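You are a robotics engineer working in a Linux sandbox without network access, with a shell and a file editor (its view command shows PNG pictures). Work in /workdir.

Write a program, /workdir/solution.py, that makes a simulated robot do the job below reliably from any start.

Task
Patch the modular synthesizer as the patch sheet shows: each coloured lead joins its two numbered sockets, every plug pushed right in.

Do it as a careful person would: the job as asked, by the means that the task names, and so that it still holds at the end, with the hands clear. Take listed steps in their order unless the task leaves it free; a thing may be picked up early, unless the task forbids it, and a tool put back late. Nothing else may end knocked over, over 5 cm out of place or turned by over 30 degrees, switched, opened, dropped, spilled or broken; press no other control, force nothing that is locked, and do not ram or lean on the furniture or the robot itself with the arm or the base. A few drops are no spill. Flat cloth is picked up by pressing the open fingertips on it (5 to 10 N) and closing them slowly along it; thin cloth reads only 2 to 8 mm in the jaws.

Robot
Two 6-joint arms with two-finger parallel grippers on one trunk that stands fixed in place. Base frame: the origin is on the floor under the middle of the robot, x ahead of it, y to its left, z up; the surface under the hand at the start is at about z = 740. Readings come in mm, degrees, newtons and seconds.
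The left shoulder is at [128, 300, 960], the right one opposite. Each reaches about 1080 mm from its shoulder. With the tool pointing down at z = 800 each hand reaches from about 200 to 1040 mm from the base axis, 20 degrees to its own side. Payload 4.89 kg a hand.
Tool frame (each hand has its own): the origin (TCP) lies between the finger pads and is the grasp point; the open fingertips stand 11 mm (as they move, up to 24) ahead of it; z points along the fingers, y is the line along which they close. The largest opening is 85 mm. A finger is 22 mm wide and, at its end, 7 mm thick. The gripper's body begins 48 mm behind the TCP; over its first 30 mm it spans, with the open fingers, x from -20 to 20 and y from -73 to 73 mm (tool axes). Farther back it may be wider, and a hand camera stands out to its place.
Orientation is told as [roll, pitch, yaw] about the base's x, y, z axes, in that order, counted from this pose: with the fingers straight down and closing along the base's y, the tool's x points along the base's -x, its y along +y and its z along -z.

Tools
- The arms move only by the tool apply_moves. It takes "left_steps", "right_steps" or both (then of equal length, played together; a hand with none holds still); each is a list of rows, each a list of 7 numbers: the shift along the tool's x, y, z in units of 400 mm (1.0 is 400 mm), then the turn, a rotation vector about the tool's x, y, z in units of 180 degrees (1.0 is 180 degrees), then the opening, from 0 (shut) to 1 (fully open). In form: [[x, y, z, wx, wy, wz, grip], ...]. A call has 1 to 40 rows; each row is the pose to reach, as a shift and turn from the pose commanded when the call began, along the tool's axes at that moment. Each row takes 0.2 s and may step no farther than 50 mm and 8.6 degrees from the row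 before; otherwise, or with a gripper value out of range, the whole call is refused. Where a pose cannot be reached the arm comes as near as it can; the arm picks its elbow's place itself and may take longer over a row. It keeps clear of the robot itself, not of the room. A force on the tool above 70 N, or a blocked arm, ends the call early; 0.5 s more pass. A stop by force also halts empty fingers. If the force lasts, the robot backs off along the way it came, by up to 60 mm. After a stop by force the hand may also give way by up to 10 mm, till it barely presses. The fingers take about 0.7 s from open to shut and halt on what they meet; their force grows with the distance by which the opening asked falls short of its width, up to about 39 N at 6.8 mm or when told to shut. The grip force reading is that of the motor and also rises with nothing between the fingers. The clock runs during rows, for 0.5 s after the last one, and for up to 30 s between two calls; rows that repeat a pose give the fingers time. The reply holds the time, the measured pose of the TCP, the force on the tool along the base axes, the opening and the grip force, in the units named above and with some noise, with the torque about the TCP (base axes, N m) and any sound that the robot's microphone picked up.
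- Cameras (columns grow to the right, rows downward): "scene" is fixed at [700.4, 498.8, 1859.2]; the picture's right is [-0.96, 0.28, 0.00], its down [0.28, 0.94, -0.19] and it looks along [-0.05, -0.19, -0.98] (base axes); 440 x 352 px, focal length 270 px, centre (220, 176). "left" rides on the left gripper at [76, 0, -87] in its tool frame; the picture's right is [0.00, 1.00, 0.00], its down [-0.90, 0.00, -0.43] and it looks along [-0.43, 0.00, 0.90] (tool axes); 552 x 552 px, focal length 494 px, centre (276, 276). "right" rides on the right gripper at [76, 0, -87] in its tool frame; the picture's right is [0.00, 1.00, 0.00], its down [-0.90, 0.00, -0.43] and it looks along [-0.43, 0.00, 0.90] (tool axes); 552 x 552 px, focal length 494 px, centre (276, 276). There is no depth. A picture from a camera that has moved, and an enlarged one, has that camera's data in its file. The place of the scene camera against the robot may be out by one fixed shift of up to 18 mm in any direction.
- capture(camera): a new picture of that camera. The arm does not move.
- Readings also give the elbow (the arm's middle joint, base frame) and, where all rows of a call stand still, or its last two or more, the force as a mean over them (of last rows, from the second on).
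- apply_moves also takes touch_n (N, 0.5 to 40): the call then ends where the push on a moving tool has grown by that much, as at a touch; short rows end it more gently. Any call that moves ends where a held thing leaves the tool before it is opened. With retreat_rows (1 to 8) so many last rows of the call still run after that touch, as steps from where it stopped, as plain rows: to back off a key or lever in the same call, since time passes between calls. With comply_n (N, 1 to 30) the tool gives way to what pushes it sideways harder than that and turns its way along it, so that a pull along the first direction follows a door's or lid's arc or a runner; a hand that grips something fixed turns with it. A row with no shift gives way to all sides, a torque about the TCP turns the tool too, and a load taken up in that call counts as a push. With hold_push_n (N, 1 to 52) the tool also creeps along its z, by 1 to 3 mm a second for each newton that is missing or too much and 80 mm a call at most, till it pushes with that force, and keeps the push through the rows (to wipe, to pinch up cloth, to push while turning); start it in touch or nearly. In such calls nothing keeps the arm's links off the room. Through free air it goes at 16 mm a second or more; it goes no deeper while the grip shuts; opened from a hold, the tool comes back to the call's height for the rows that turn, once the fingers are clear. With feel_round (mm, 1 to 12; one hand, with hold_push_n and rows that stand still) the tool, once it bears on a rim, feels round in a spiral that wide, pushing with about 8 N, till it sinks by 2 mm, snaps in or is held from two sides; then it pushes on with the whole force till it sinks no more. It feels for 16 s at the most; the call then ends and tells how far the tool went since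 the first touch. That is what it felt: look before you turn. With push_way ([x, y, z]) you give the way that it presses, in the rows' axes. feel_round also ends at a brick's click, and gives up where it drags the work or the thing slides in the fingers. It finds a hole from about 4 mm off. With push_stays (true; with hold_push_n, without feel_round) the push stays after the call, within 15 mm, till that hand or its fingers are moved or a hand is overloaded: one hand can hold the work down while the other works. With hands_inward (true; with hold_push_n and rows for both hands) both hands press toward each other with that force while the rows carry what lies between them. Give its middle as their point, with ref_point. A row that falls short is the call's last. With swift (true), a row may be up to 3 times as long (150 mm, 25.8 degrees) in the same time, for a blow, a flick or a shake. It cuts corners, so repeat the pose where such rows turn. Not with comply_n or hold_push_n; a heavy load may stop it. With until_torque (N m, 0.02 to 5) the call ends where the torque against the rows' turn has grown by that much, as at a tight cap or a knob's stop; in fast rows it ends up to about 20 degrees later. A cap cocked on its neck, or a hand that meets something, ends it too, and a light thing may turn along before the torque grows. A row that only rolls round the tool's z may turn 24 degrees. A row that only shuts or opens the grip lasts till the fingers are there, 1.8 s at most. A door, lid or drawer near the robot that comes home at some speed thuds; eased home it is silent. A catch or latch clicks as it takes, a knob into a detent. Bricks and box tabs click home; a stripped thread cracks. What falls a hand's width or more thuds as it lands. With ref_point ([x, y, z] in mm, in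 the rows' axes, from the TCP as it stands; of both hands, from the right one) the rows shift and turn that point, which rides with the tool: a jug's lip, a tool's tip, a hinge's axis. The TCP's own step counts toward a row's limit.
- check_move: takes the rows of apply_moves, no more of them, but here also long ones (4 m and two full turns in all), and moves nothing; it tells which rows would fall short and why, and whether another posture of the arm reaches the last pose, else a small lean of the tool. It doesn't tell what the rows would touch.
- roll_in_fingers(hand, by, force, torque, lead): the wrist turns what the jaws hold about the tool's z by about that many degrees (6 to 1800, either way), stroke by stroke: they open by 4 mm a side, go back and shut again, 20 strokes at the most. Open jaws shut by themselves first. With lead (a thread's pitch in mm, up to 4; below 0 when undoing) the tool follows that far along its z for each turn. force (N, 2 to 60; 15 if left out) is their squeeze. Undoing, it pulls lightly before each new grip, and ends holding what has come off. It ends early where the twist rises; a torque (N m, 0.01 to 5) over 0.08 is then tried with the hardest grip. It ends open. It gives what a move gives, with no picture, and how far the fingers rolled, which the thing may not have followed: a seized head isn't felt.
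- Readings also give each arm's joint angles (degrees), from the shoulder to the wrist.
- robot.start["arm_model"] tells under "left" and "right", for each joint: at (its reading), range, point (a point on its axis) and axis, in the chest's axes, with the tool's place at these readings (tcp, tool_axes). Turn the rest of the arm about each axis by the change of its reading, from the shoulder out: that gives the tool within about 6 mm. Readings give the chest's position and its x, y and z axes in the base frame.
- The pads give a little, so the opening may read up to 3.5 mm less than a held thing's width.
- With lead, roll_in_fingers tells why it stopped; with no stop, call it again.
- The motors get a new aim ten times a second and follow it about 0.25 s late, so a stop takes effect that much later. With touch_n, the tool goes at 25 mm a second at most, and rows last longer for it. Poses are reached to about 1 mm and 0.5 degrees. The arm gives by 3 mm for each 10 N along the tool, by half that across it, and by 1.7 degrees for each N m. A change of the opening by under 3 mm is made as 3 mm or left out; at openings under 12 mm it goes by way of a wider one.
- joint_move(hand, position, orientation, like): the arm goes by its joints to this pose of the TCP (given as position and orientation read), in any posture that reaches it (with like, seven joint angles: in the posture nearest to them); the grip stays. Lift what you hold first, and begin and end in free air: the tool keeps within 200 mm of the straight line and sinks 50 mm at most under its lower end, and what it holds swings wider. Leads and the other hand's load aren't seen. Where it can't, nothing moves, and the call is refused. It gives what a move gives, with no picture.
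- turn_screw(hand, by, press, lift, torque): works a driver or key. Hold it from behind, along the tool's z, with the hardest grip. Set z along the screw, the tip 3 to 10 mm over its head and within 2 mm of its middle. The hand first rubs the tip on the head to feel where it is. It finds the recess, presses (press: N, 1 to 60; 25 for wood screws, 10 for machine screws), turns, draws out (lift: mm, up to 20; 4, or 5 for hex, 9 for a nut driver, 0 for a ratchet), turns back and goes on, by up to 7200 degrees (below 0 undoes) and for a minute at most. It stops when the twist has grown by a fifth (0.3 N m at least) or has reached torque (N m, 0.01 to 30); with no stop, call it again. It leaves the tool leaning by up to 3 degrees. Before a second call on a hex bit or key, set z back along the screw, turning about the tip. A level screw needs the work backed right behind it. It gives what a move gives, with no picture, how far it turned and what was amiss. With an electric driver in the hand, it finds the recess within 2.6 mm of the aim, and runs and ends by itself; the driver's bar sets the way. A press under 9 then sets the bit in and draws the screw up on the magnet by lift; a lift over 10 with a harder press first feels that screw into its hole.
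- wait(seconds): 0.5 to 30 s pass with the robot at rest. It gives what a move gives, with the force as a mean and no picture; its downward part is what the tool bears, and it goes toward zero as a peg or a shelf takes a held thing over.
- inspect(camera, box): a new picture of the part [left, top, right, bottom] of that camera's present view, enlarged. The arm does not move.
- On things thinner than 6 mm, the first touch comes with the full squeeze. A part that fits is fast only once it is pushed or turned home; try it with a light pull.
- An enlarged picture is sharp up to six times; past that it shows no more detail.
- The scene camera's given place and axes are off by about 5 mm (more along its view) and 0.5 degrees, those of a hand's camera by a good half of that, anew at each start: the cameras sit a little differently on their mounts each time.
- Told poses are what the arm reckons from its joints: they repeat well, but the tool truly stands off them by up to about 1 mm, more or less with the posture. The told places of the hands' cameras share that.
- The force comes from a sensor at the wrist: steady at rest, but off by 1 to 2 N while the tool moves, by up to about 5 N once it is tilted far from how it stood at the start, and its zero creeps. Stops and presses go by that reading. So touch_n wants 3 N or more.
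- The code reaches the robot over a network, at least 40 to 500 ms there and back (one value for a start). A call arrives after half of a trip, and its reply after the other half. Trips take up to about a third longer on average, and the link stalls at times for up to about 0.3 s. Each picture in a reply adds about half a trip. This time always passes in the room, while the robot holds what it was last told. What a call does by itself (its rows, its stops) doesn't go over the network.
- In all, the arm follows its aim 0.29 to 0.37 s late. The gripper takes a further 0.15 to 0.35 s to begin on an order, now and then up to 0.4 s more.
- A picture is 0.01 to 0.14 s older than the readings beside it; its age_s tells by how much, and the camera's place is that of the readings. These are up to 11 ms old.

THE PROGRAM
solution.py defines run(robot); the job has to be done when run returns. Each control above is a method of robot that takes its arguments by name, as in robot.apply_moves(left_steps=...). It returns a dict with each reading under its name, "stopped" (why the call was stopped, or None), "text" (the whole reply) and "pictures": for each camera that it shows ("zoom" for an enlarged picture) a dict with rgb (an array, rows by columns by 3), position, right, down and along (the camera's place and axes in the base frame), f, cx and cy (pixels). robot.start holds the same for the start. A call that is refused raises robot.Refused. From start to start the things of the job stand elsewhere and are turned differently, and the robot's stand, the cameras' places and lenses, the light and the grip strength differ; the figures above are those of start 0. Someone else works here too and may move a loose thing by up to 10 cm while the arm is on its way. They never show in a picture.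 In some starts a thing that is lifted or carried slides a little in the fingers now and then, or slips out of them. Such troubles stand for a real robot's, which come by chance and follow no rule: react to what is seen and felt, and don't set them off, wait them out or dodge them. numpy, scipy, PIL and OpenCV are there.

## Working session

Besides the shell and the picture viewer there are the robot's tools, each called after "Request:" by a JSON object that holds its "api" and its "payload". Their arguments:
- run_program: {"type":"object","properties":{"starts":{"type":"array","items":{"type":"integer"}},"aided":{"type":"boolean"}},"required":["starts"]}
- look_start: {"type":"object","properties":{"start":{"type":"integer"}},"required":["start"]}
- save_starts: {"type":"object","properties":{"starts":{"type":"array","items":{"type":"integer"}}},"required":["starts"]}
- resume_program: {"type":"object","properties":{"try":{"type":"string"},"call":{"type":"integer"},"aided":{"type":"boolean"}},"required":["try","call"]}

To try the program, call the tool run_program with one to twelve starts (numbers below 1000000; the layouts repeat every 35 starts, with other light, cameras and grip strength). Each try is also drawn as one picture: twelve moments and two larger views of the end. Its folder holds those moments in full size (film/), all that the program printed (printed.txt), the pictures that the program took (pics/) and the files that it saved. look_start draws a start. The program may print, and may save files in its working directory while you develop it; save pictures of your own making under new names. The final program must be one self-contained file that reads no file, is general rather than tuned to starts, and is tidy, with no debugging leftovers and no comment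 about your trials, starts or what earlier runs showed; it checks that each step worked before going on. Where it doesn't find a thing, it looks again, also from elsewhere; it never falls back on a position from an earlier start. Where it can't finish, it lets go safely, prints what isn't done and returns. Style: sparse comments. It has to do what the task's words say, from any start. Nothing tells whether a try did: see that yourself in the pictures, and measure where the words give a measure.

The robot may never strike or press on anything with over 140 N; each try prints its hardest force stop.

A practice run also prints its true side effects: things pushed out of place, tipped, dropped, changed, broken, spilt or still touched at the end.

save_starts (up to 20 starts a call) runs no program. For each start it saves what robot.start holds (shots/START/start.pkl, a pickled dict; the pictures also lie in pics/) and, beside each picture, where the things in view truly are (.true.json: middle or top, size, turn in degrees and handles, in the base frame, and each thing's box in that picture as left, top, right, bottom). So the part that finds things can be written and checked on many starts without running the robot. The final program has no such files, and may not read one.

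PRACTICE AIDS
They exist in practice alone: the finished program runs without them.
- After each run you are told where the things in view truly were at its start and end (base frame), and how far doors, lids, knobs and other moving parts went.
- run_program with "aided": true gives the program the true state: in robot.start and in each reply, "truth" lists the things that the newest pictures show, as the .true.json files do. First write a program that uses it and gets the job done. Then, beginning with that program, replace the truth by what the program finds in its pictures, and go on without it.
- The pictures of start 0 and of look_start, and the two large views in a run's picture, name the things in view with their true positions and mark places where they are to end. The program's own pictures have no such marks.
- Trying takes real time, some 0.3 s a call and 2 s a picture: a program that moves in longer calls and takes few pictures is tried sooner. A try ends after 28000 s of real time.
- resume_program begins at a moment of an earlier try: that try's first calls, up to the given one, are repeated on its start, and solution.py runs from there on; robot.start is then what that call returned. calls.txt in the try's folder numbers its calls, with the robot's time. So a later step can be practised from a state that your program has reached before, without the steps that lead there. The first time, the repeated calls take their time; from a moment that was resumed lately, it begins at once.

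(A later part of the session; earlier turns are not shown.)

Request:
{"api": "run_program", "payload": {"starts": [73,74,75,76,77,78,79,80], "aided": true}}

```text
start 73: the program ran to its end; ended at 122 s after 39 calls; force stops 0; side effects: modular is still touched; modular yellow b is still touched; picture: runs/017_start73/film.png
truly, at the start (base frame, mm): blue synthesizer lead middle [461.0, 245.0, 749.0]; blue synthesizer plug middle [568.0, 168.0, 753.0], turned -135.0 degrees; blue synthesizer plug middle [539.0, 139.0, 753.0], turned -135.0 degrees; red synthesizer lead middle [905.0, 679.0, 749.0]; red synthesizer plug middle [1005.0, 592.0, 753.0], turned -140.0 degrees; red synthesizer plug middle [974.0, 566.0, 753.0], turned -140.0 degrees; purple synthesizer lead middle [403.0, 187.0, 749.0]; purple synthesizer plug middle [510.0, 110.0, 753.0], turned -135.0 degrees; purple synthesizer plug middle [482.0, 81.0, 753.0], turned -135.0 degrees; green synthesizer lead middle [842.0, 625.0, 749.0]; green synthesizer plug middle [942.0, 539.0, 753.0], turned -140.0 degrees; green synthesizer plug middle [911.0, 513.0, 753.0], turned -140.0 degrees; white synthesizer lead middle [346.0, 128.0, 749.0]; white synthesizer plug middle [453.0, 51.0, 753.0], turned -135.0 degrees; white synthesizer plug middle [424.0, 22.0, 753.0], turned -135.0 degrees; yellow synthesizer lead middle [780.0, 572.0, 749.0]
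truly, at the end (base frame, mm): blue synthesizer lead middle [461.0, 245.0, 749.0]; blue synthesizer plug middle [568.0, 168.0, 753.0], turned -135.0 degrees; blue synthesizer plug middle [539.0, 139.0, 753.0], turned -135.0 degrees; red synthesizer lead middle [905.0, 679.0, 749.0]; red synthesizer plug middle [1005.0, 592.0, 754.0], turned -140.0 degrees; red synthesizer plug middle [974.0, 566.0, 754.0], turned -140.0 degrees; purple synthesizer lead middle [403.0, 187.0, 749.0]; purple synthesizer plug middle [510.0, 110.0, 753.0], turned -135.0 degrees; purple synthesizer plug middle [482.0, 81.0, 753.0], turned -135.0 degrees; green synthesizer lead middle [842.0, 625.0, 749.0]; green synthesizer plug middle [942.0, 539.0, 754.0], turned -140.0 degrees; green synthesizer plug middle [911.0, 513.0, 754.0], turned -140.0 degrees; white synthesizer lead middle [346.0, 128.0, 749.0]; white synthesizer plug middle [453.0, 51.0, 753.0], turned -135.0 degrees; white synthesizer plug middle [424.0, 22.0, 753.0], turned -135.0 degrees; yellow synthesizer lead middle [722.0, 472.0, 758.0]
solution.py", line 1146, in run
    job.run()
    ~~~~~~~^^
  File "solution.py", line 1137, in run
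    self.patch(colour, self.patches[colour], leads.pop(colour, []))
    ~~~~~~~~~~^^^^^^^^^^^^^^^^^^^^^^^^^^^^^^^^^^^^^^^^^^^^^^^^^^^^^
  File "solution.py", line 1091, in patch
    snapped = self.insert(colour, number)
  File "solution.py", line 981, in insert
    self.carry([self.tip_pose(hole, depth) for depth in (-16, -9, -4)], touch_n=10.0)
    ~~~~~~~~~~^^^^^^^^^^^^^^^^^^^^^^^^^^^^^^^^^^^^^^^^^^^^^^^^^^^^^^^^^^^^^^^^^^^^^^^
TypeError: _slippy() got an unexpected keyword argument 'touch_n'

start 74: the program ran to its end; ended at 105 s after 44 calls; force stops 0; side effects: modular is still touched; modular yellow b is still touched; picture: runs/017_start74/film.png
truly, at the start (base frame, mm): blue synthesizer lead middle [471.0, 248.0, 749.0]; blue synthesizer plug middle [575.0, 167.0, 753.0], turned -137.0 degrees; blue synthesizer plug middle [545.0, 139.0, 753.0], turned -137.0 degrees; red synthesizer lead middle [899.0, 659.0, 749.0]; red synthesizer plug middle [1006.0, 581.0, 753.0], turned -135.0 degrees; red synthesizer plug middle [977.0, 552.0, 753.0], turned -135.0 degrees; purple synthesizer lead middle [411.0, 192.0, 749.0]; purple synthesizer plug middle [515.0, 111.0, 753.0], turned -137.0 degrees; purple synthesizer plug middle [485.0, 83.0, 753.0], turned -137.0 degrees; green synthesizer lead middle [841.0, 601.0, 749.0]; green synthesizer plug middle [948.0, 523.0, 753.0], turned -135.0 degrees; green synthesizer plug middle [919.0, 495.0, 753.0], turned -135.0 degrees; white synthesizer lead middle [351.0, 136.0, 749.0]; white synthesizer plug middle [455.0, 55.0, 753.0], turned -137.0 degrees; white synthesizer plug middle [425.0, 27.0, 753.0], turned -137.0 degrees; yellow synthesizer lead middle [783.0, 543.0, 749.0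]
truly, at the end (base frame, mm): blue synthesizer lead middle [471.0, 248.0, 749.0]; blue synthesizer plug middle [575.0, 167.0, 753.0], turned -137.0 degrees; blue synthesizer plug middle [545.0, 139.0, 753.0], turned -137.0 degrees; red synthesizer lead middle [899.0, 659.0, 749.0]; red synthesizer plug middle [1006.0, 581.0, 754.0], turned -135.0 degrees; red synthesizer plug middle [977.0, 552.0, 754.0], turned -135.0 degrees; purple synthesizer lead middle [411.0, 192.0, 749.0]; purple synthesizer plug middle [515.0, 111.0, 753.0], turned -137.0 degrees; purple synthesizer plug middle [485.0, 83.0, 753.0], turned -137.0 degrees; green synthesizer lead middle [841.0, 601.0, 749.0]; green synthesizer plug middle [948.0, 523.0, 754.0], turned -135.0 degrees; green synthesizer plug middle [919.0, 495.0, 754.0], turned -135.0 degrees; white synthesizer lead middle [351.0, 136.0, 749.0]; white synthesizer plug middle [455.0, 55.0, 753.0], turned -137.0 degrees; white synthesizer plug middle [425.0, 27.0, 753.0], turned -137.0 degrees; yellow synthesizer lead middle [728.0, 468.0, 758.0]
solution.py", line 1146, in run
    job.run()
    ~~~~~~~^^
  File "solution.py", line 1137, in run
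    self.patch(colour, self.patches[colour], leads.pop(colour, []))
    ~~~~~~~~~~^^^^^^^^^^^^^^^^^^^^^^^^^^^^^^^^^^^^^^^^^^^^^^^^^^^^^
  File "solution.py", line 1091, in patch
    snapped = self.insert(colour, number)
  File "solution.py", line 981, in insert
    self.carry([self.tip_pose(hole, depth) for depth in (-16, -9, -4)], touch_n=10.0)
    ~~~~~~~~~~^^^^^^^^^^^^^^^^^^^^^^^^^^^^^^^^^^^^^^^^^^^^^^^^^^^^^^^^^^^^^^^^^^^^^^^
TypeError: _slippy() got an unexpected keyword argument 'touch_n'

start 75: the program ran to its end; ended at 186 s after 79 calls; force stops 0; side effects: modular is still touched; modular yellow b is still touched; picture: runs/017_start75/film.png
truly, at the start (base frame, mm): blue synthesizer lead middle [513.0, 208.0, 749.0]; blue synthesizer plug middle [611.0, 120.0, 753.0], turned -141.0 degrees; blue synthesizer plug middle [580.0, 94.0, 753.0], turned -141.0 degrees; red synthesizer lead middle [923.0, 633.0, 749.0]; red synthesizer plug middle [1028.0, 553.0, 753.0], turned -136.0 degrees; red synthesizer plug middle [999.0, 525.0, 753.0], turned -136.0 degrees; purple synthesizer lead middle [449.0, 156.0, 749.0]; purple synthesizer plug middle [548.0, 68.0, 753.0], turned -141.0 degrees; purple synthesizer plug middle [516.0, 42.0, 753.0], turned -141.0 degrees; green synthesizer lead middle [864.0, 576.0, 749.0]; green synthesizer plug middle [969.0, 496.0, 753.0], turned -136.0 degrees; green synthesizer plug middle [940.0, 468.0, 753.0], turned -136.0 degrees; white synthesizer lead middle [386.0, 104.0, 749.0]; white synthesizer plug middle [484.0, 16.0, 753.0], turned -141.0 degrees; white synthesizer plug middle [453.0, -10.0, 753.0], turned -141.0 degrees; yellow synthesizer lead middle [805.0, 519.0, 749.0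]
truly, at the end (base frame, mm): blue synthesizer lead middle [513.0, 208.0, 749.0]; blue synthesizer plug middle [611.0, 120.0, 753.0], turned -141.0 degrees; blue synthesizer plug middle [580.0, 94.0, 753.0], turned -141.0 degrees; red synthesizer lead middle [923.0, 633.0, 749.0]; red synthesizer plug middle [1028.0, 553.0, 754.0], turned -136.0 degrees; red synthesizer plug middle [999.0, 525.0, 754.0], turned -136.0 degrees; purple synthesizer lead middle [449.0, 156.0, 749.0]; purple synthesizer plug middle [548.0, 68.0, 753.0], turned -141.0 degrees; purple synthesizer plug middle [516.0, 42.0, 753.0], turned -141.0 degrees; green synthesizer lead middle [864.0, 576.0, 749.0]; green synthesizer plug middle [969.0, 496.0, 754.0], turned -136.0 degrees; green synthesizer plug middle [940.0, 468.0, 754.0], turned -136.0 degrees; white synthesizer lead middle [386.0, 104.0, 749.0]; white synthesizer plug middle [484.0, 16.0, 753.0], turned -141.0 degrees; white synthesizer plug middle [453.0, -10.0, 753.0], turned -141.0 degrees; yellow synthesizer lead middle [753.0, 433.0, 758.0]
solution.py", line 1146, in run
    job.run()
    ~~~~~~~^^
  File "solution.py", line 1137, in run
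    self.patch(colour, self.patches[colour], leads.pop(colour, []))
    ~~~~~~~~~~^^^^^^^^^^^^^^^^^^^^^^^^^^^^^^^^^^^^^^^^^^^^^^^^^^^^^
  File "solution.py", line 1091, in patch
    snapped = self.insert(colour, number)
  File "solution.py", line 981, in insert
    self.carry([self.tip_pose(hole, depth) for depth in (-16, -9, -4)], touch_n=10.0)
    ~~~~~~~~~~^^^^^^^^^^^^^^^^^^^^^^^^^^^^^^^^^^^^^^^^^^^^^^^^^^^^^^^^^^^^^^^^^^^^^^^
TypeError: _slippy() got an unexpected keyword argument 'touch_n'

start 76: the program ran to its end; ended at 98 s after 41 calls; force stops 0; side effects: modular is still touched; modular yellow b is still touched; picture: runs/017_start76/film.png
truly, at the start (base frame, mm): blue synthesizer lead middle [460.0, 233.0, 749.0]; blue synthesizer plug middle [570.0, 160.0, 753.0], turned -133.0 degrees; blue synthesizer plug middle [542.0, 130.0, 753.0], turned -133.0 degrees; red synthesizer lead middle [897.0, 667.0, 749.0]; red synthesizer plug middle [1005.0, 592.0, 753.0], turned -134.0 degrees; red synthesizer plug middle [977.0, 562.0, 753.0], turned -134.0 degrees; purple synthesizer lead middle [404.0, 173.0, 749.0]; purple synthesizer plug middle [514.0, 100.0, 753.0], turned -133.0 degrees; purple synthesizer plug middle [487.0, 70.0, 753.0], turned -133.0 degrees; green synthesizer lead middle [840.0, 608.0, 749.0]; green synthesizer plug middle [948.0, 532.0, 753.0], turned -134.0 degrees; green synthesizer plug middle [920.0, 503.0, 753.0], turned -134.0 degrees; white synthesizer lead middle [349.0, 113.0, 749.0]; white synthesizer plug middle [459.0, 39.0, 753.0], turned -133.0 degrees; white synthesizer plug middle [431.0, 9.0, 753.0], turned -133.0 degrees; yellow synthesizer lead middle [783.0, 549.0, 749.0]
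truly, at the end (base frame, mm): red synthesizer lead middle [897.0, 667.0, 749.0]; red synthesizer plug middle [1005.0, 592.0, 754.0], turned -134.0 degrees; red synthesizer plug middle [977.0, 562.0, 754.0], turned -134.0 degrees; purple synthesizer plug middle [514.0, 100.0, 753.0], turned -133.0 degrees; purple synthesizer plug middle [487.0, 70.0, 753.0], turned -133.0 degrees; green synthesizer lead middle [840.0, 608.0, 749.0]; green synthesizer plug middle [948.0, 532.0, 754.0], turned -134.0 degrees; green synthesizer plug middle [920.0, 503.0, 754.0], turned -134.0 degrees; white synthesizer lead middle [349.0, 113.0, 749.0]; white synthesizer plug middle [459.0, 39.0, 753.0], turned -133.0 degrees; white synthesizer plug middle [431.0, 9.0, 753.0], turned -133.0 degrees; yellow synthesizer lead middle [729.0, 471.0, 758.0]; yellow synthesizer plug middle [894.0, 470.0, 754.0], turned -99.0 degrees; yellow synthesizer plug middle [762.0, 337.0, 789.0], turned -135.0 degrees; modular synthesizer middle [831.0, 187.0, 806.0], turned -135.0 degrees; left lead tray middle [869.0, 580.0, 746.0], turned -134.0 degrees
solution.py", line 1146, in run
    job.run()
    ~~~~~~~^^
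  File "solution.py", line 1137, in run
    self.patch(colour, self.patches[colour], leads.pop(colour, []))
    ~~~~~~~~~~^^^^^^^^^^^^^^^^^^^^^^^^^^^^^^^^^^^^^^^^^^^^^^^^^^^^^
  File "solution.py", line 1091, in patch
    snapped = self.insert(colour, number)
  File "solution.py", line 981, in insert
    self.carry([self.tip_pose(hole, depth) for depth in (-16, -9, -4)], touch_n=10.0)
    ~~~~~~~~~~^^^^^^^^^^^^^^^^^^^^^^^^^^^^^^^^^^^^^^^^^^^^^^^^^^^^^^^^^^^^^^^^^^^^^^^
TypeError: _slippy() got an unexpected keyword argument 'touch_n'

start 77: the program ran to its end; ended at 168 s after 73 calls; force stops 0; side effects: modular is still touched; modular yellow b is still touched; picture: runs/017_start77/film.png
truly, at the start (base frame, mm): blue synthesizer lead middle [513.0, 283.0, 749.0]; blue synthesizer plug middle [621.0, 206.0, 753.0], turned -135.0 degrees; blue synthesizer plug middle [592.0, 177.0, 753.0], turned -135.0 degrees; red synthesizer lead middle [926.0, 701.0, 749.0]; red synthesizer plug middle [1035.0, 627.0, 753.0], turned -133.0 degrees; red synthesizer plug middle [1007.0, 597.0, 753.0], turned -133.0 degrees; purple synthesizer lead middle [456.0, 225.0, 749.0]; purple synthesizer plug middle [563.0, 148.0, 753.0], turned -135.0 degrees; purple synthesizer plug middle [534.0, 119.0, 753.0], turned -135.0 degrees; green synthesizer lead middle [870.0, 642.0, 749.0]; green synthesizer plug middle [979.0, 567.0, 753.0], turned -133.0 degrees; green synthesizer plug middle [951.0, 537.0, 753.0], turned -133.0 degrees; white synthesizer lead middle [398.0, 166.0, 749.0]; white synthesizer plug middle [505.0, 89.0, 753.0], turned -135.0 degrees; white synthesizer plug middle [477.0, 60.0, 753.0], turned -135.0 degrees; yellow synthesizer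 lead middle [813.0, 582.0, 749.0]
truly, at the end (base frame, mm): blue synthesizer lead middle [513.0, 283.0, 749.0]; blue synthesizer plug middle [621.0, 206.0, 753.0], turned -135.0 degrees; blue synthesizer plug middle [592.0, 177.0, 753.0], turned -135.0 degrees; red synthesizer lead middle [926.0, 701.0, 749.0]; red synthesizer plug middle [1035.0, 627.0, 754.0], turned -133.0 degrees; red synthesizer plug middle [1007.0, 597.0, 754.0], turned -133.0 degrees; purple synthesizer lead middle [456.0, 225.0, 749.0]; purple synthesizer plug middle [563.0, 148.0, 753.0], turned -135.0 degrees; purple synthesizer plug middle [534.0, 119.0, 753.0], turned -135.0 degrees; green synthesizer lead middle [870.0, 642.0, 749.0]; green synthesizer plug middle [979.0, 567.0, 754.0], turned -133.0 degrees; green synthesizer plug middle [951.0, 537.0, 754.0], turned -133.0 degrees; white synthesizer lead middle [398.0, 166.0, 749.0]; white synthesizer plug middle [505.0, 89.0, 753.0], turned -135.0 degrees; white synthesizer plug middle [477.0, 60.0, 753.0], turned -135.0 degrees; yellow synthesizer lead middle [761.0, 505.0, 758.0]
solution.py", line 1146, in run
    job.run()
    ~~~~~~~^^
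  File "solution.py", line 1137, in run
    self.patch(colour, self.patches[colour], leads.pop(colour, []))
    ~~~~~~~~~~^^^^^^^^^^^^^^^^^^^^^^^^^^^^^^^^^^^^^^^^^^^^^^^^^^^^^
  File "solution.py", line 1091, in patch
    snapped = self.insert(colour, number)
  File "solution.py", line 981, in insert
    self.carry([self.tip_pose(hole, depth) for depth in (-16, -9, -4)], touch_n=10.0)
    ~~~~~~~~~~^^^^^^^^^^^^^^^^^^^^^^^^^^^^^^^^^^^^^^^^^^^^^^^^^^^^^^^^^^^^^^^^^^^^^^^
TypeError: _slippy() got an unexpected keyword argument 'touch_n'

start 78: the program ran to its end; ended at 174 s after 63 calls; force stops 0; side effects: modular is still touched; modular yellow b is still touched; picture: runs/017_start78/film.png
truly, at the start (base frame, mm): blue synthesizer lead middle [467.0, 249.0, 749.0]; blue synthesizer plug middle [577.0, 175.0, 753.0], turned -133.0 degrees; blue synthesizer plug middle [549.0, 145.0, 753.0], turned -133.0 degrees; red synthesizer lead middle [899.0, 659.0, 749.0]; red synthesizer plug middle [1006.0, 581.0, 753.0], turned -135.0 degrees; red synthesizer plug middle [977.0, 552.0, 753.0], turned -135.0 degrees; purple synthesizer lead middle [411.0, 189.0, 749.0]; purple synthesizer plug middle [520.0, 115.0, 753.0], turned -133.0 degrees; purple synthesizer plug middle [493.0, 85.0, 753.0], turned -133.0 degrees; green synthesizer lead middle [841.0, 601.0, 749.0]; green synthesizer plug middle [948.0, 523.0, 753.0], turned -135.0 degrees; green synthesizer plug middle [919.0, 495.0, 753.0], turned -135.0 degrees; white synthesizer lead middle [355.0, 130.0, 749.0]; white synthesizer plug middle [464.0, 55.0, 753.0], turned -133.0 degrees; white synthesizer plug middle [436.0, 25.0, 753.0], turned -133.0 degrees; yellow synthesizer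 lead middle [783.0, 543.0, 749.0]
truly, at the end (base frame, mm): blue synthesizer lead middle [467.0, 249.0, 749.0]; blue synthesizer plug middle [577.0, 175.0, 753.0], turned -133.0 degrees; blue synthesizer plug middle [549.0, 145.0, 753.0], turned -133.0 degrees; red synthesizer lead middle [899.0, 659.0, 749.0]; red synthesizer plug middle [1006.0, 581.0, 754.0], turned -135.0 degrees; red synthesizer plug middle [977.0, 552.0, 754.0], turned -135.0 degrees; purple synthesizer lead middle [411.0, 189.0, 749.0]; purple synthesizer plug middle [520.0, 115.0, 753.0], turned -133.0 degrees; purple synthesizer plug middle [493.0, 85.0, 753.0], turned -133.0 degrees; green synthesizer lead middle [841.0, 601.0, 749.0]; green synthesizer plug middle [948.0, 523.0, 754.0], turned -135.0 degrees; green synthesizer plug middle [919.0, 495.0, 754.0], turned -135.0 degrees; white synthesizer lead middle [355.0, 130.0, 749.0]; white synthesizer plug middle [464.0, 55.0, 753.0], turned -133.0 degrees; white synthesizer plug middle [436.0, 25.0, 753.0], turned -133.0 degrees; yellow synthesizer lead middle [728.0, 468.0, 758.0]
solution.py", line 1146, in run
    job.run()
    ~~~~~~~^^
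  File "solution.py", line 1137, in run
    self.patch(colour, self.patches[colour], leads.pop(colour, []))
    ~~~~~~~~~~^^^^^^^^^^^^^^^^^^^^^^^^^^^^^^^^^^^^^^^^^^^^^^^^^^^^^
  File "solution.py", line 1091, in patch
    snapped = self.insert(colour, number)
  File "solution.py", line 981, in insert
    self.carry([self.tip_pose(hole, depth) for depth in (-16, -9, -4)], touch_n=10.0)
    ~~~~~~~~~~^^^^^^^^^^^^^^^^^^^^^^^^^^^^^^^^^^^^^^^^^^^^^^^^^^^^^^^^^^^^^^^^^^^^^^^
TypeError: _slippy() got an unexpected keyword argument 'touch_n'

start 79: the program ran to its end; ended at 105 s after 41 calls; force stops 0; side effects: modular is still touched; modular yellow b is still touched; picture: runs/017_start79/film.png
truly, at the start (base frame, mm): blue synthesizer lead middle [514.0, 198.0, 749.0]; blue synthesizer plug middle [619.0, 117.0, 753.0], turned -137.0 degrees; blue synthesizer plug middle [589.0, 89.0, 753.0], turned -137.0 degrees; red synthesizer lead middle [924.0, 648.0, 749.0]; red synthesizer plug middle [1034.0, 573.0, 753.0], turned -133.0 degrees; red synthesizer plug middle [1006.0, 544.0, 753.0], turned -133.0 degrees; purple synthesizer lead middle [455.0, 142.0, 749.0]; purple synthesizer plug middle [559.0, 61.0, 753.0], turned -137.0 degrees; purple synthesizer plug middle [529.0, 33.0, 753.0], turned -137.0 degrees; green synthesizer lead middle [868.0, 588.0, 749.0]; green synthesizer plug middle [978.0, 513.0, 753.0], turned -133.0 degrees; green synthesizer plug middle [950.0, 484.0, 753.0], turned -133.0 degrees; white synthesizer lead middle [395.0, 86.0, 749.0]; white synthesizer plug middle [499.0, 5.0, 753.0], turned -137.0 degrees; white synthesizer plug middle [470.0, -23.0, 753.0], turned -137.0 degrees; yellow synthesizer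 lead middle [812.0, 528.0, 749.0]
truly, at the end (base frame, mm): blue synthesizer lead middle [514.0, 198.0, 749.0]; blue synthesizer plug middle [619.0, 117.0, 753.0], turned -137.0 degrees; blue synthesizer plug middle [589.0, 89.0, 753.0], turned -137.0 degrees; red synthesizer lead middle [924.0, 648.0, 749.0]; red synthesizer plug middle [1034.0, 573.0, 754.0], turned -133.0 degrees; red synthesizer plug middle [1006.0, 544.0, 754.0], turned -133.0 degrees; purple synthesizer lead middle [455.0, 142.0, 749.0]; purple synthesizer plug middle [559.0, 61.0, 753.0], turned -137.0 degrees; purple synthesizer plug middle [529.0, 33.0, 753.0], turned -137.0 degrees; green synthesizer lead middle [868.0, 588.0, 749.0]; green synthesizer plug middle [978.0, 513.0, 754.0], turned -133.0 degrees; green synthesizer plug middle [950.0, 484.0, 754.0], turned -133.0 degrees; white synthesizer lead middle [395.0, 86.0, 749.0]; white synthesizer plug middle [499.0, 5.0, 753.0], turned -137.0 degrees; white synthesizer plug middle [470.0, -23.0, 753.0], turned -137.0 degrees; yellow synthesizer lead middle [760.0, 438.0, 758.0]
solution.py", line 1146, in run
    job.run()
    ~~~~~~~^^
  File "solution.py", line 1137, in run
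    self.patch(colour, self.patches[colour], leads.pop(colour, []))
    ~~~~~~~~~~^^^^^^^^^^^^^^^^^^^^^^^^^^^^^^^^^^^^^^^^^^^^^^^^^^^^^
  File "solution.py", line 1091, in patch
    snapped = self.insert(colour, number)
  File "solution.py", line 981, in insert
    self.carry([self.tip_pose(hole, depth) for depth in (-16, -9, -4)], touch_n=10.0)
    ~~~~~~~~~~^^^^^^^^^^^^^^^^^^^^^^^^^^^^^^^^^^^^^^^^^^^^^^^^^^^^^^^^^^^^^^^^^^^^^^^
TypeError: _slippy() got an unexpected keyword argument 'touch_n'

start 80: the program ran to its end; ended at 103 s after 41 calls; force stops 0; side effects: modular is still touched; modular yellow b is still touched; picture: runs/017_start80/film.png
truly, at the start (base frame, mm): blue synthesizer lead middle [472.0, 297.0, 749.0]; blue synthesizer plug middle [577.0, 218.0, 753.0], turned -136.0 degrees; blue synthesizer plug middle [548.0, 189.0, 753.0], turned -136.0 degrees; red synthesizer lead middle [899.0, 730.0, 749.0]; red synthesizer plug middle [1006.0, 652.0, 753.0], turned -135.0 degrees; red synthesizer plug middle [977.0, 623.0, 753.0], turned -135.0 degrees; purple synthesizer lead middle [413.0, 240.0, 749.0]; purple synthesizer plug middle [518.0, 160.0, 753.0], turned -136.0 degrees; purple synthesizer plug middle [489.0, 132.0, 753.0], turned -136.0 degrees; green synthesizer lead middle [841.0, 672.0, 749.0]; green synthesizer plug middle [948.0, 594.0, 753.0], turned -135.0 degrees; green synthesizer plug middle [919.0, 565.0, 753.0], turned -135.0 degrees; white synthesizer lead middle [354.0, 183.0, 749.0]; white synthesizer plug middle [459.0, 103.0, 753.0], turned -136.0 degrees; white synthesizer plug middle [430.0, 75.0, 753.0], turned -136.0 degrees; yellow synthesizer lead middle [783.0, 614.0, 749.0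]
truly, at the end (base frame, mm): blue synthesizer lead middle [472.0, 297.0, 749.0]; blue synthesizer plug middle [577.0, 218.0, 753.0], turned -136.0 degrees; blue synthesizer plug middle [548.0, 189.0, 753.0], turned -136.0 degrees; red synthesizer lead middle [899.0, 730.0, 749.0]; red synthesizer plug middle [1006.0, 652.0, 754.0], turned -135.0 degrees; red synthesizer plug middle [977.0, 623.0, 753.0], turned -135.0 degrees; purple synthesizer lead middle [413.0, 240.0, 749.0]; purple synthesizer plug middle [518.0, 160.0, 753.0], turned -136.0 degrees; purple synthesizer plug middle [489.0, 132.0, 753.0], turned -136.0 degrees; green synthesizer lead middle [841.0, 672.0, 749.0]; green synthesizer plug middle [948.0, 594.0, 754.0], turned -135.0 degrees; green synthesizer plug middle [919.0, 565.0, 754.0], turned -135.0 degrees; white synthesizer lead middle [354.0, 183.0, 749.0]; white synthesizer plug middle [459.0, 103.0, 753.0], turned -136.0 degrees; white synthesizer plug middle [430.0, 75.0, 753.0], turned -136.0 degrees; yellow synthesizer lead middle [729.0, 540.0, 758.0]
solution.py", line 1146, in run
    job.run()
    ~~~~~~~^^
  File "solution.py", line 1137, in run
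    self.patch(colour, self.patches[colour], leads.pop(colour, []))
    ~~~~~~~~~~^^^^^^^^^^^^^^^^^^^^^^^^^^^^^^^^^^^^^^^^^^^^^^^^^^^^^
  File "solution.py", line 1091, in patch
    snapped = self.insert(colour, number)
  File "solution.py", line 981, in insert
    self.carry([self.tip_pose(hole, depth) for depth in (-16, -9, -4)], touch_n=10.0)
    ~~~~~~~~~~^^^^^^^^^^^^^^^^^^^^^^^^^^^^^^^^^^^^^^^^^^^^^^^^^^^^^^^^^^^^^^^^^^^^^^^
TypeError: _slippy() got an unexpected keyword argument 'touch_n'
```

```bash
cd /workdir; ls; cat build.sh; cat exp9.py; wc -l src/*
```

```text
build.sh
cal8.pkl
cands.pkl
candstat.py
cols.pkl
colstat.py
core.py
devlib.py
devtail.py
exp2.py
exp3.py
exp4.py
exp5.py
exp6.py
exp7.py
exp8.py
exp9.py
exp_state.py
explore1.py
forces.py
geo.py
held2.pkl
heldstat.py
kin.py
logs.py
mkset.py
mksheets.py
montage.py
pics
pushes.py
rl.py
runs
set10.pkl
sheets.pkl
shots
solution.py
src
src_013
src_016
start0
summ.py
t_abs.py
t_arm.py
t_cal.py
t_fit.py
t_fit2.py
t_fit3.py
t_fit4.py
t_held.py
t_held2.py
t_held3.py
t_plug.py
t_plug2.py
t_push.py
t_row.py
t_seat.py
t_sheet.py
t_sheet2.py
t_white.py
tr.py
view
#!/bin/bash
cd /workdir; cat src/[0-9]*.py devtail.py > core.py
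if [ "$1" = final ]; then cat src/[0-9]*.py | grep -v '#dev$' > solution.py; else cp core.py solution.py; fi

import random as _random
_carry = Job.carry
def _slippy(self, waypoints):
    arm = self.arm
    if not hasattr(self, "rng"): self.rng = _random.Random(int(abs(self.mount).sum() * 1e6))
    if self.rng.random() < 0.13 and self.depth() < -12:
        k, f = self.rng.randrange(len(waypoints)), self.rng.random()
        a = waypoints[k - 1] if k else (arm.position, arm.angles)
        b = waypoints[k]
        turnby = wrap(np.array(b[1]) - np.array(a[1]))
        arm.follow(waypoints[:k] + [(a[0] + f * (b[0] - a[0]), np.array(a[1]) + f * turnby)], step=20)
        trace("SLIP at", self.panel.local(arm.position))
        arm.grip(21.0); arm.grip(0.0)
        if not arm.holds(): raise Setback("slipped")
    _carry(self, waypoints)
Job.carry = _slippy
   53 src/00_head.py
   60 src/10_view.py
  125 src/20_panel.py
   47 src/22_digits.py
   54 src/25_sheet.py
  187 src/30_plug.py
  128 src/40_arm.py
   45 src/45_grasp.py
  457 src/50_job.py
 1156 total
```

```bash
cd /workdir; cat src/00_head.py src/10_view.py src/20_panel.py
```

```text
"""Patch a modular synthesizer as its patch sheet shows, with the left arm and its hand camera."""
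import itertools

import cv2
import numpy as np
from scipy.optimize import least_squares, minimize
from scipy.spatial.transform import Rotation

UP = np.array([0.0, 0.0, 1.0])
TABLE_Z = 740.0
TRAY_Z = 746.0

# The synthesizer (mm). Its frame has the origin on the panel, midway along the row of sockets.
SOCKETS = 14
PITCH = 38.0
SOCKET_HEIGHT = 47.0
CASE_HALF_WIDTH = 287.0

# A plug (mm), measured along its axis from the middle of the barrel.
RADIUS = 7.5
BARREL = 17.0
TIP = 47.0


def unit(v):
    return v / np.linalg.norm(v, axis=-1, keepdims=True)


def direction(heading, pitch=0.0):
    h, p = np.radians(heading), np.radians(pitch)
    return np.stack([np.cos(h) * np.cos(p), np.sin(h) * np.cos(p), np.sin(p) + 0 * h], -1)


def heading_of(v):
    return float(np.degrees(np.arctan2(v[1], v[0])))


def wrap(angle):
    return (angle + 180.0) % 360.0 - 180.0


def corners(*spans):
    return np.array(list(itertools.product(*spans)), float)


def turn(rotvec):
    return Rotation.from_rotvec(rotvec).as_matrix()


def rotvec_of(matrix):
    return Rotation.from_matrix(matrix).as_rotvec()


class View:
    """A picture and its camera; mount is the camera's shift and turn from its told place."""

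    def __init__(self, picture, mount=np.zeros(6)):
        self.picture = picture
        self.rgb = np.asarray(picture["rgb"])[..., :3]
        self.f = picture["f"]
        self.centre = np.array([picture["cx"], picture["cy"]], float)
        axes = np.array([picture["right"], picture["down"], picture["along"]], float).T
        self.position = np.asarray(picture["position"], float) + axes @ mount[:3]
        self.axes = axes @ turn(np.radians(mount[3:]))
        self.logs = np.log(cv2.GaussianBlur(self.rgb.astype(np.float32), (0, 0), 0.7) + 12)
        self.hand = picture.get("hand", [])

    def without(self, image, bodies=()):
        """A copy of the image with NaN on the hand and on these convex bodies."""
        image = image.copy()
        for points in (*self.hand, *bodies):
            pixels = self.project(points).clip(-9e3, 9e3).astype(np.int32)
            cv2.fillConvexPoly(image, cv2.convexHull(pixels), (np.nan,) * 4)
        return image

    def project(self, points):
        local = (points - self.position) @ self.axes
        return self.centre + self.f * local[..., :2] / np.maximum(local[..., 2:], 1.0)

    def rays(self, pixels):
        flat = (np.asarray(pixels, float) - self.centre) / self.f
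        return unit(np.concatenate([flat, np.ones_like(flat[..., :1])], -1) @ self.axes.T)

    def hit(self, pixels, point, normal=UP):
        rays = self.rays(pixels)
        return self.position + rays * ((point - self.position) @ normal / (rays @ normal))[..., None]

    def sees(self, points, margin=0):
        pixels = self.project(points)
        return ((pixels > margin) & (pixels < np.array(self.rgb.shape[1::-1]) - margin)).all(-1)


def sample(image, pixels):
    """The image's values at these pixels, NaN outside of it."""
    grid = (pixels - 0.5).astype(np.float32)
    grid = grid.reshape(-1, pixels.shape[-2], 2)
    values = cv2.remap(image, grid, None, cv2.INTER_LINEAR, borderMode=cv2.BORDER_CONSTANT,
                       borderValue=(np.nan,) * 4)
    return values.reshape(pixels.shape[:-1] + image.shape[2:])


def circle(radius, count=12):
    angles = np.arange(count) * 2 * np.pi / count
    return radius * np.stack([np.cos(angles), np.sin(angles)], -1)


def peaks(score, size, least):
    """Rows and columns of the local maxima, the highest first."""
    rows, columns = np.nonzero((score >= cv2.dilate(score, np.ones((size, size)))) & (score > least))
    order = np.argsort(-score[rows, columns])
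    return rows[order], columns[order]


class Panel:
    """The front of the synthesizer; inward is the way that a plug goes in."""

    def __init__(self, origin, heading):
        self.origin = np.array(origin, float)
        self.heading = float(heading)
        self.inward = direction(heading)
        self.right = np.cross(self.inward, UP)

    def at(self, right=0.0, inward=0.0, up=0.0):
        right, inward, up = (np.asarray(v, float)[..., None] for v in (right, inward, up))
        return self.origin + right * self.right + inward * self.inward + up * UP

    def local(self, points):
        return (points - self.origin) @ np.array([self.right, self.inward, UP]).T

    @staticmethod
    def offset(number):
        return (np.asarray(number) - (SOCKETS + 1) / 2) * PITCH

    def socket(self, number):
        return self.at(self.offset(number))


def top_of(inward):
    """The height of the case's sloping top above the sockets."""
    return 40.0 + 0.26 * np.maximum(inward, 0)


def hole_contrast(view, grey, centres, right):
    """How much darker a socket-sized disc is than all of the ring round it."""
    def values(offsets):
        points = centres[..., None, :] + offsets[:, :1] * right[..., None, :] + offsets[:, 1:] * UP
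        return sample(grey, view.project(points))
    ring = values(circle(8.6, 16))
    return np.nan_to_num(np.sort(ring, -1)[..., 1] - values(circle(1.7, 6)).max(-1) + 0 * ring.sum(-1))


def find_row(view, height):
    """The longest row of sockets in view, as a panel about its middle, and how many it spans."""
    grey = view.logs.mean(2)
    dark = np.max([cv2.GaussianBlur(grey, (0, 0), 2.5 * s) - cv2.GaussianBlur(grey, (0, 0), s)
                   for s in (1.2, 2.2, 4.0)], 0)
    rows, columns = peaks(dark, 5, 0.05)
    pixels = np.stack([columns, rows], -1)[:3000] + 0.5
    pixels = pixels[view.rays(pixels)[:, 2] < -0.25]
    if len(pixels) < 4:
        return None
    points = view.hit(pixels, height * UP)
    points = points[hole_contrast(view, grey, points, unit(np.cross(points - view.position, UP))) > 0.25]
    best = None
    for a, b in itertools.combinations(points[:150], 2):
        span = np.linalg.norm(b - a)
        count = round(span / PITCH)
        if not 2 <= count < SOCKETS or abs(span / count - PITCH) > 0.04 * PITCH:
            continue
        step = (b - a) / count
        steps = np.round((points - a) @ step / (step @ step))
        near = np.linalg.norm(a + steps[:, None] * step - points, axis=1) < 4.0
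        near &= (steps >= 0) & (steps <= count)
        seen = np.unique(steps[near])
        if len(seen) > 0.6 * count and (best is None or len(seen) > len(best[2])):
            best = a, b, seen
    if best is None or len(best[2]) < 5:
        return None
    a, b, seen = best
    if np.cross(UP, b - a) @ (a - view.position) < 0:
        a, b, seen = b, a, seen[-1] - seen[::-1]
    return Panel((a + b) / 2, heading_of(np.cross(UP, b - a))), int(seen[-1]) + 1


def find_holes(view, panel, numbers, reach=5.0):
    """Pixels of the free sockets that show within reach of where they should."""
    grey = view.logs.mean(2)
    found = {}
    for number in numbers:
        steps = np.arange(-reach, reach + 0.1, 0.5)
        places = panel.at(panel.offset(number) + steps[None, :], 0, steps[:, None]).reshape(-1, 3)
        contrast = hole_contrast(view, grey, places, panel.right)
        if contrast.max() < 0.3:
            continue
        centre = places[contrast > 0.8 * contrast.max()].mean(0)
        ring = circle(1.0, 24) @ np.array([panel.right, UP])
        radii = np.arange(1.0, 6.0, 0.1)
        for _ in range(3):
            profile = np.exp(sample(grey, view.project(centre + ring[:, None] * radii[:, None])))
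            inside, outside = np.median(profile[:, :8]), profile[:, 36:42].mean(1)
            lit = profile > (inside + outside[:, None]) / 2
            edge = radii[lit.argmax(1)]
            good = lit.any(1) & (outside > 1.15 * inside) & (np.abs(edge - np.median(edge)) < 1.5)
            if good.sum() < 16:
                break
            rim = np.c_[ring @ panel.right, ring[:, 2], np.ones(len(ring))][good]
            fit = np.linalg.lstsq(rim, edge[good], rcond=None)[0]
            centre = centre + fit[0] * panel.right + fit[1] * UP
        else:
            if 2.3 < fit[2] < 4.8 and np.std(rim @ fit - edge[good]) < 0.45:
                found[number] = view.project(centre)
    return found


def calibrate(pictures, panel):
    """The camera's mount and the panel's place that agree best with the sockets in all pictures."""
    def unpack(x):
        return x[:6], Panel(x[6:9], x[9])

    def residuals(x):
        mount, placed = unpack(x)
        errors = [mount / [3, 3, 6, 0.4, 0.4, 0.4]]
        for picture, holes, sway in zip(pictures, sightings, x[10:].reshape(-1, 3)):
            errors.append(sway / 0.4)
            if holes:
                view = View(picture, mount)
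                seen = np.array(list(holes.values()))
                errors.append((view.project(placed.socket(list(holes)) + sway) - seen).ravel() / 0.4)
        return np.concatenate(errors)

    x = np.r_[np.zeros(6), panel.origin, panel.heading, np.zeros(3 * len(pictures))]
    for reach in (9.0, 6.0, 4.0):
        mount, panel = unpack(x)
        sightings = [find_holes(View(p, mount), panel, range(1, SOCKETS + 1), reach) for p in pictures]
        x = least_squares(residuals, x, loss="soft_l1", x_scale="jac").x
    return *unpack(x), set().union(*sightings)
```

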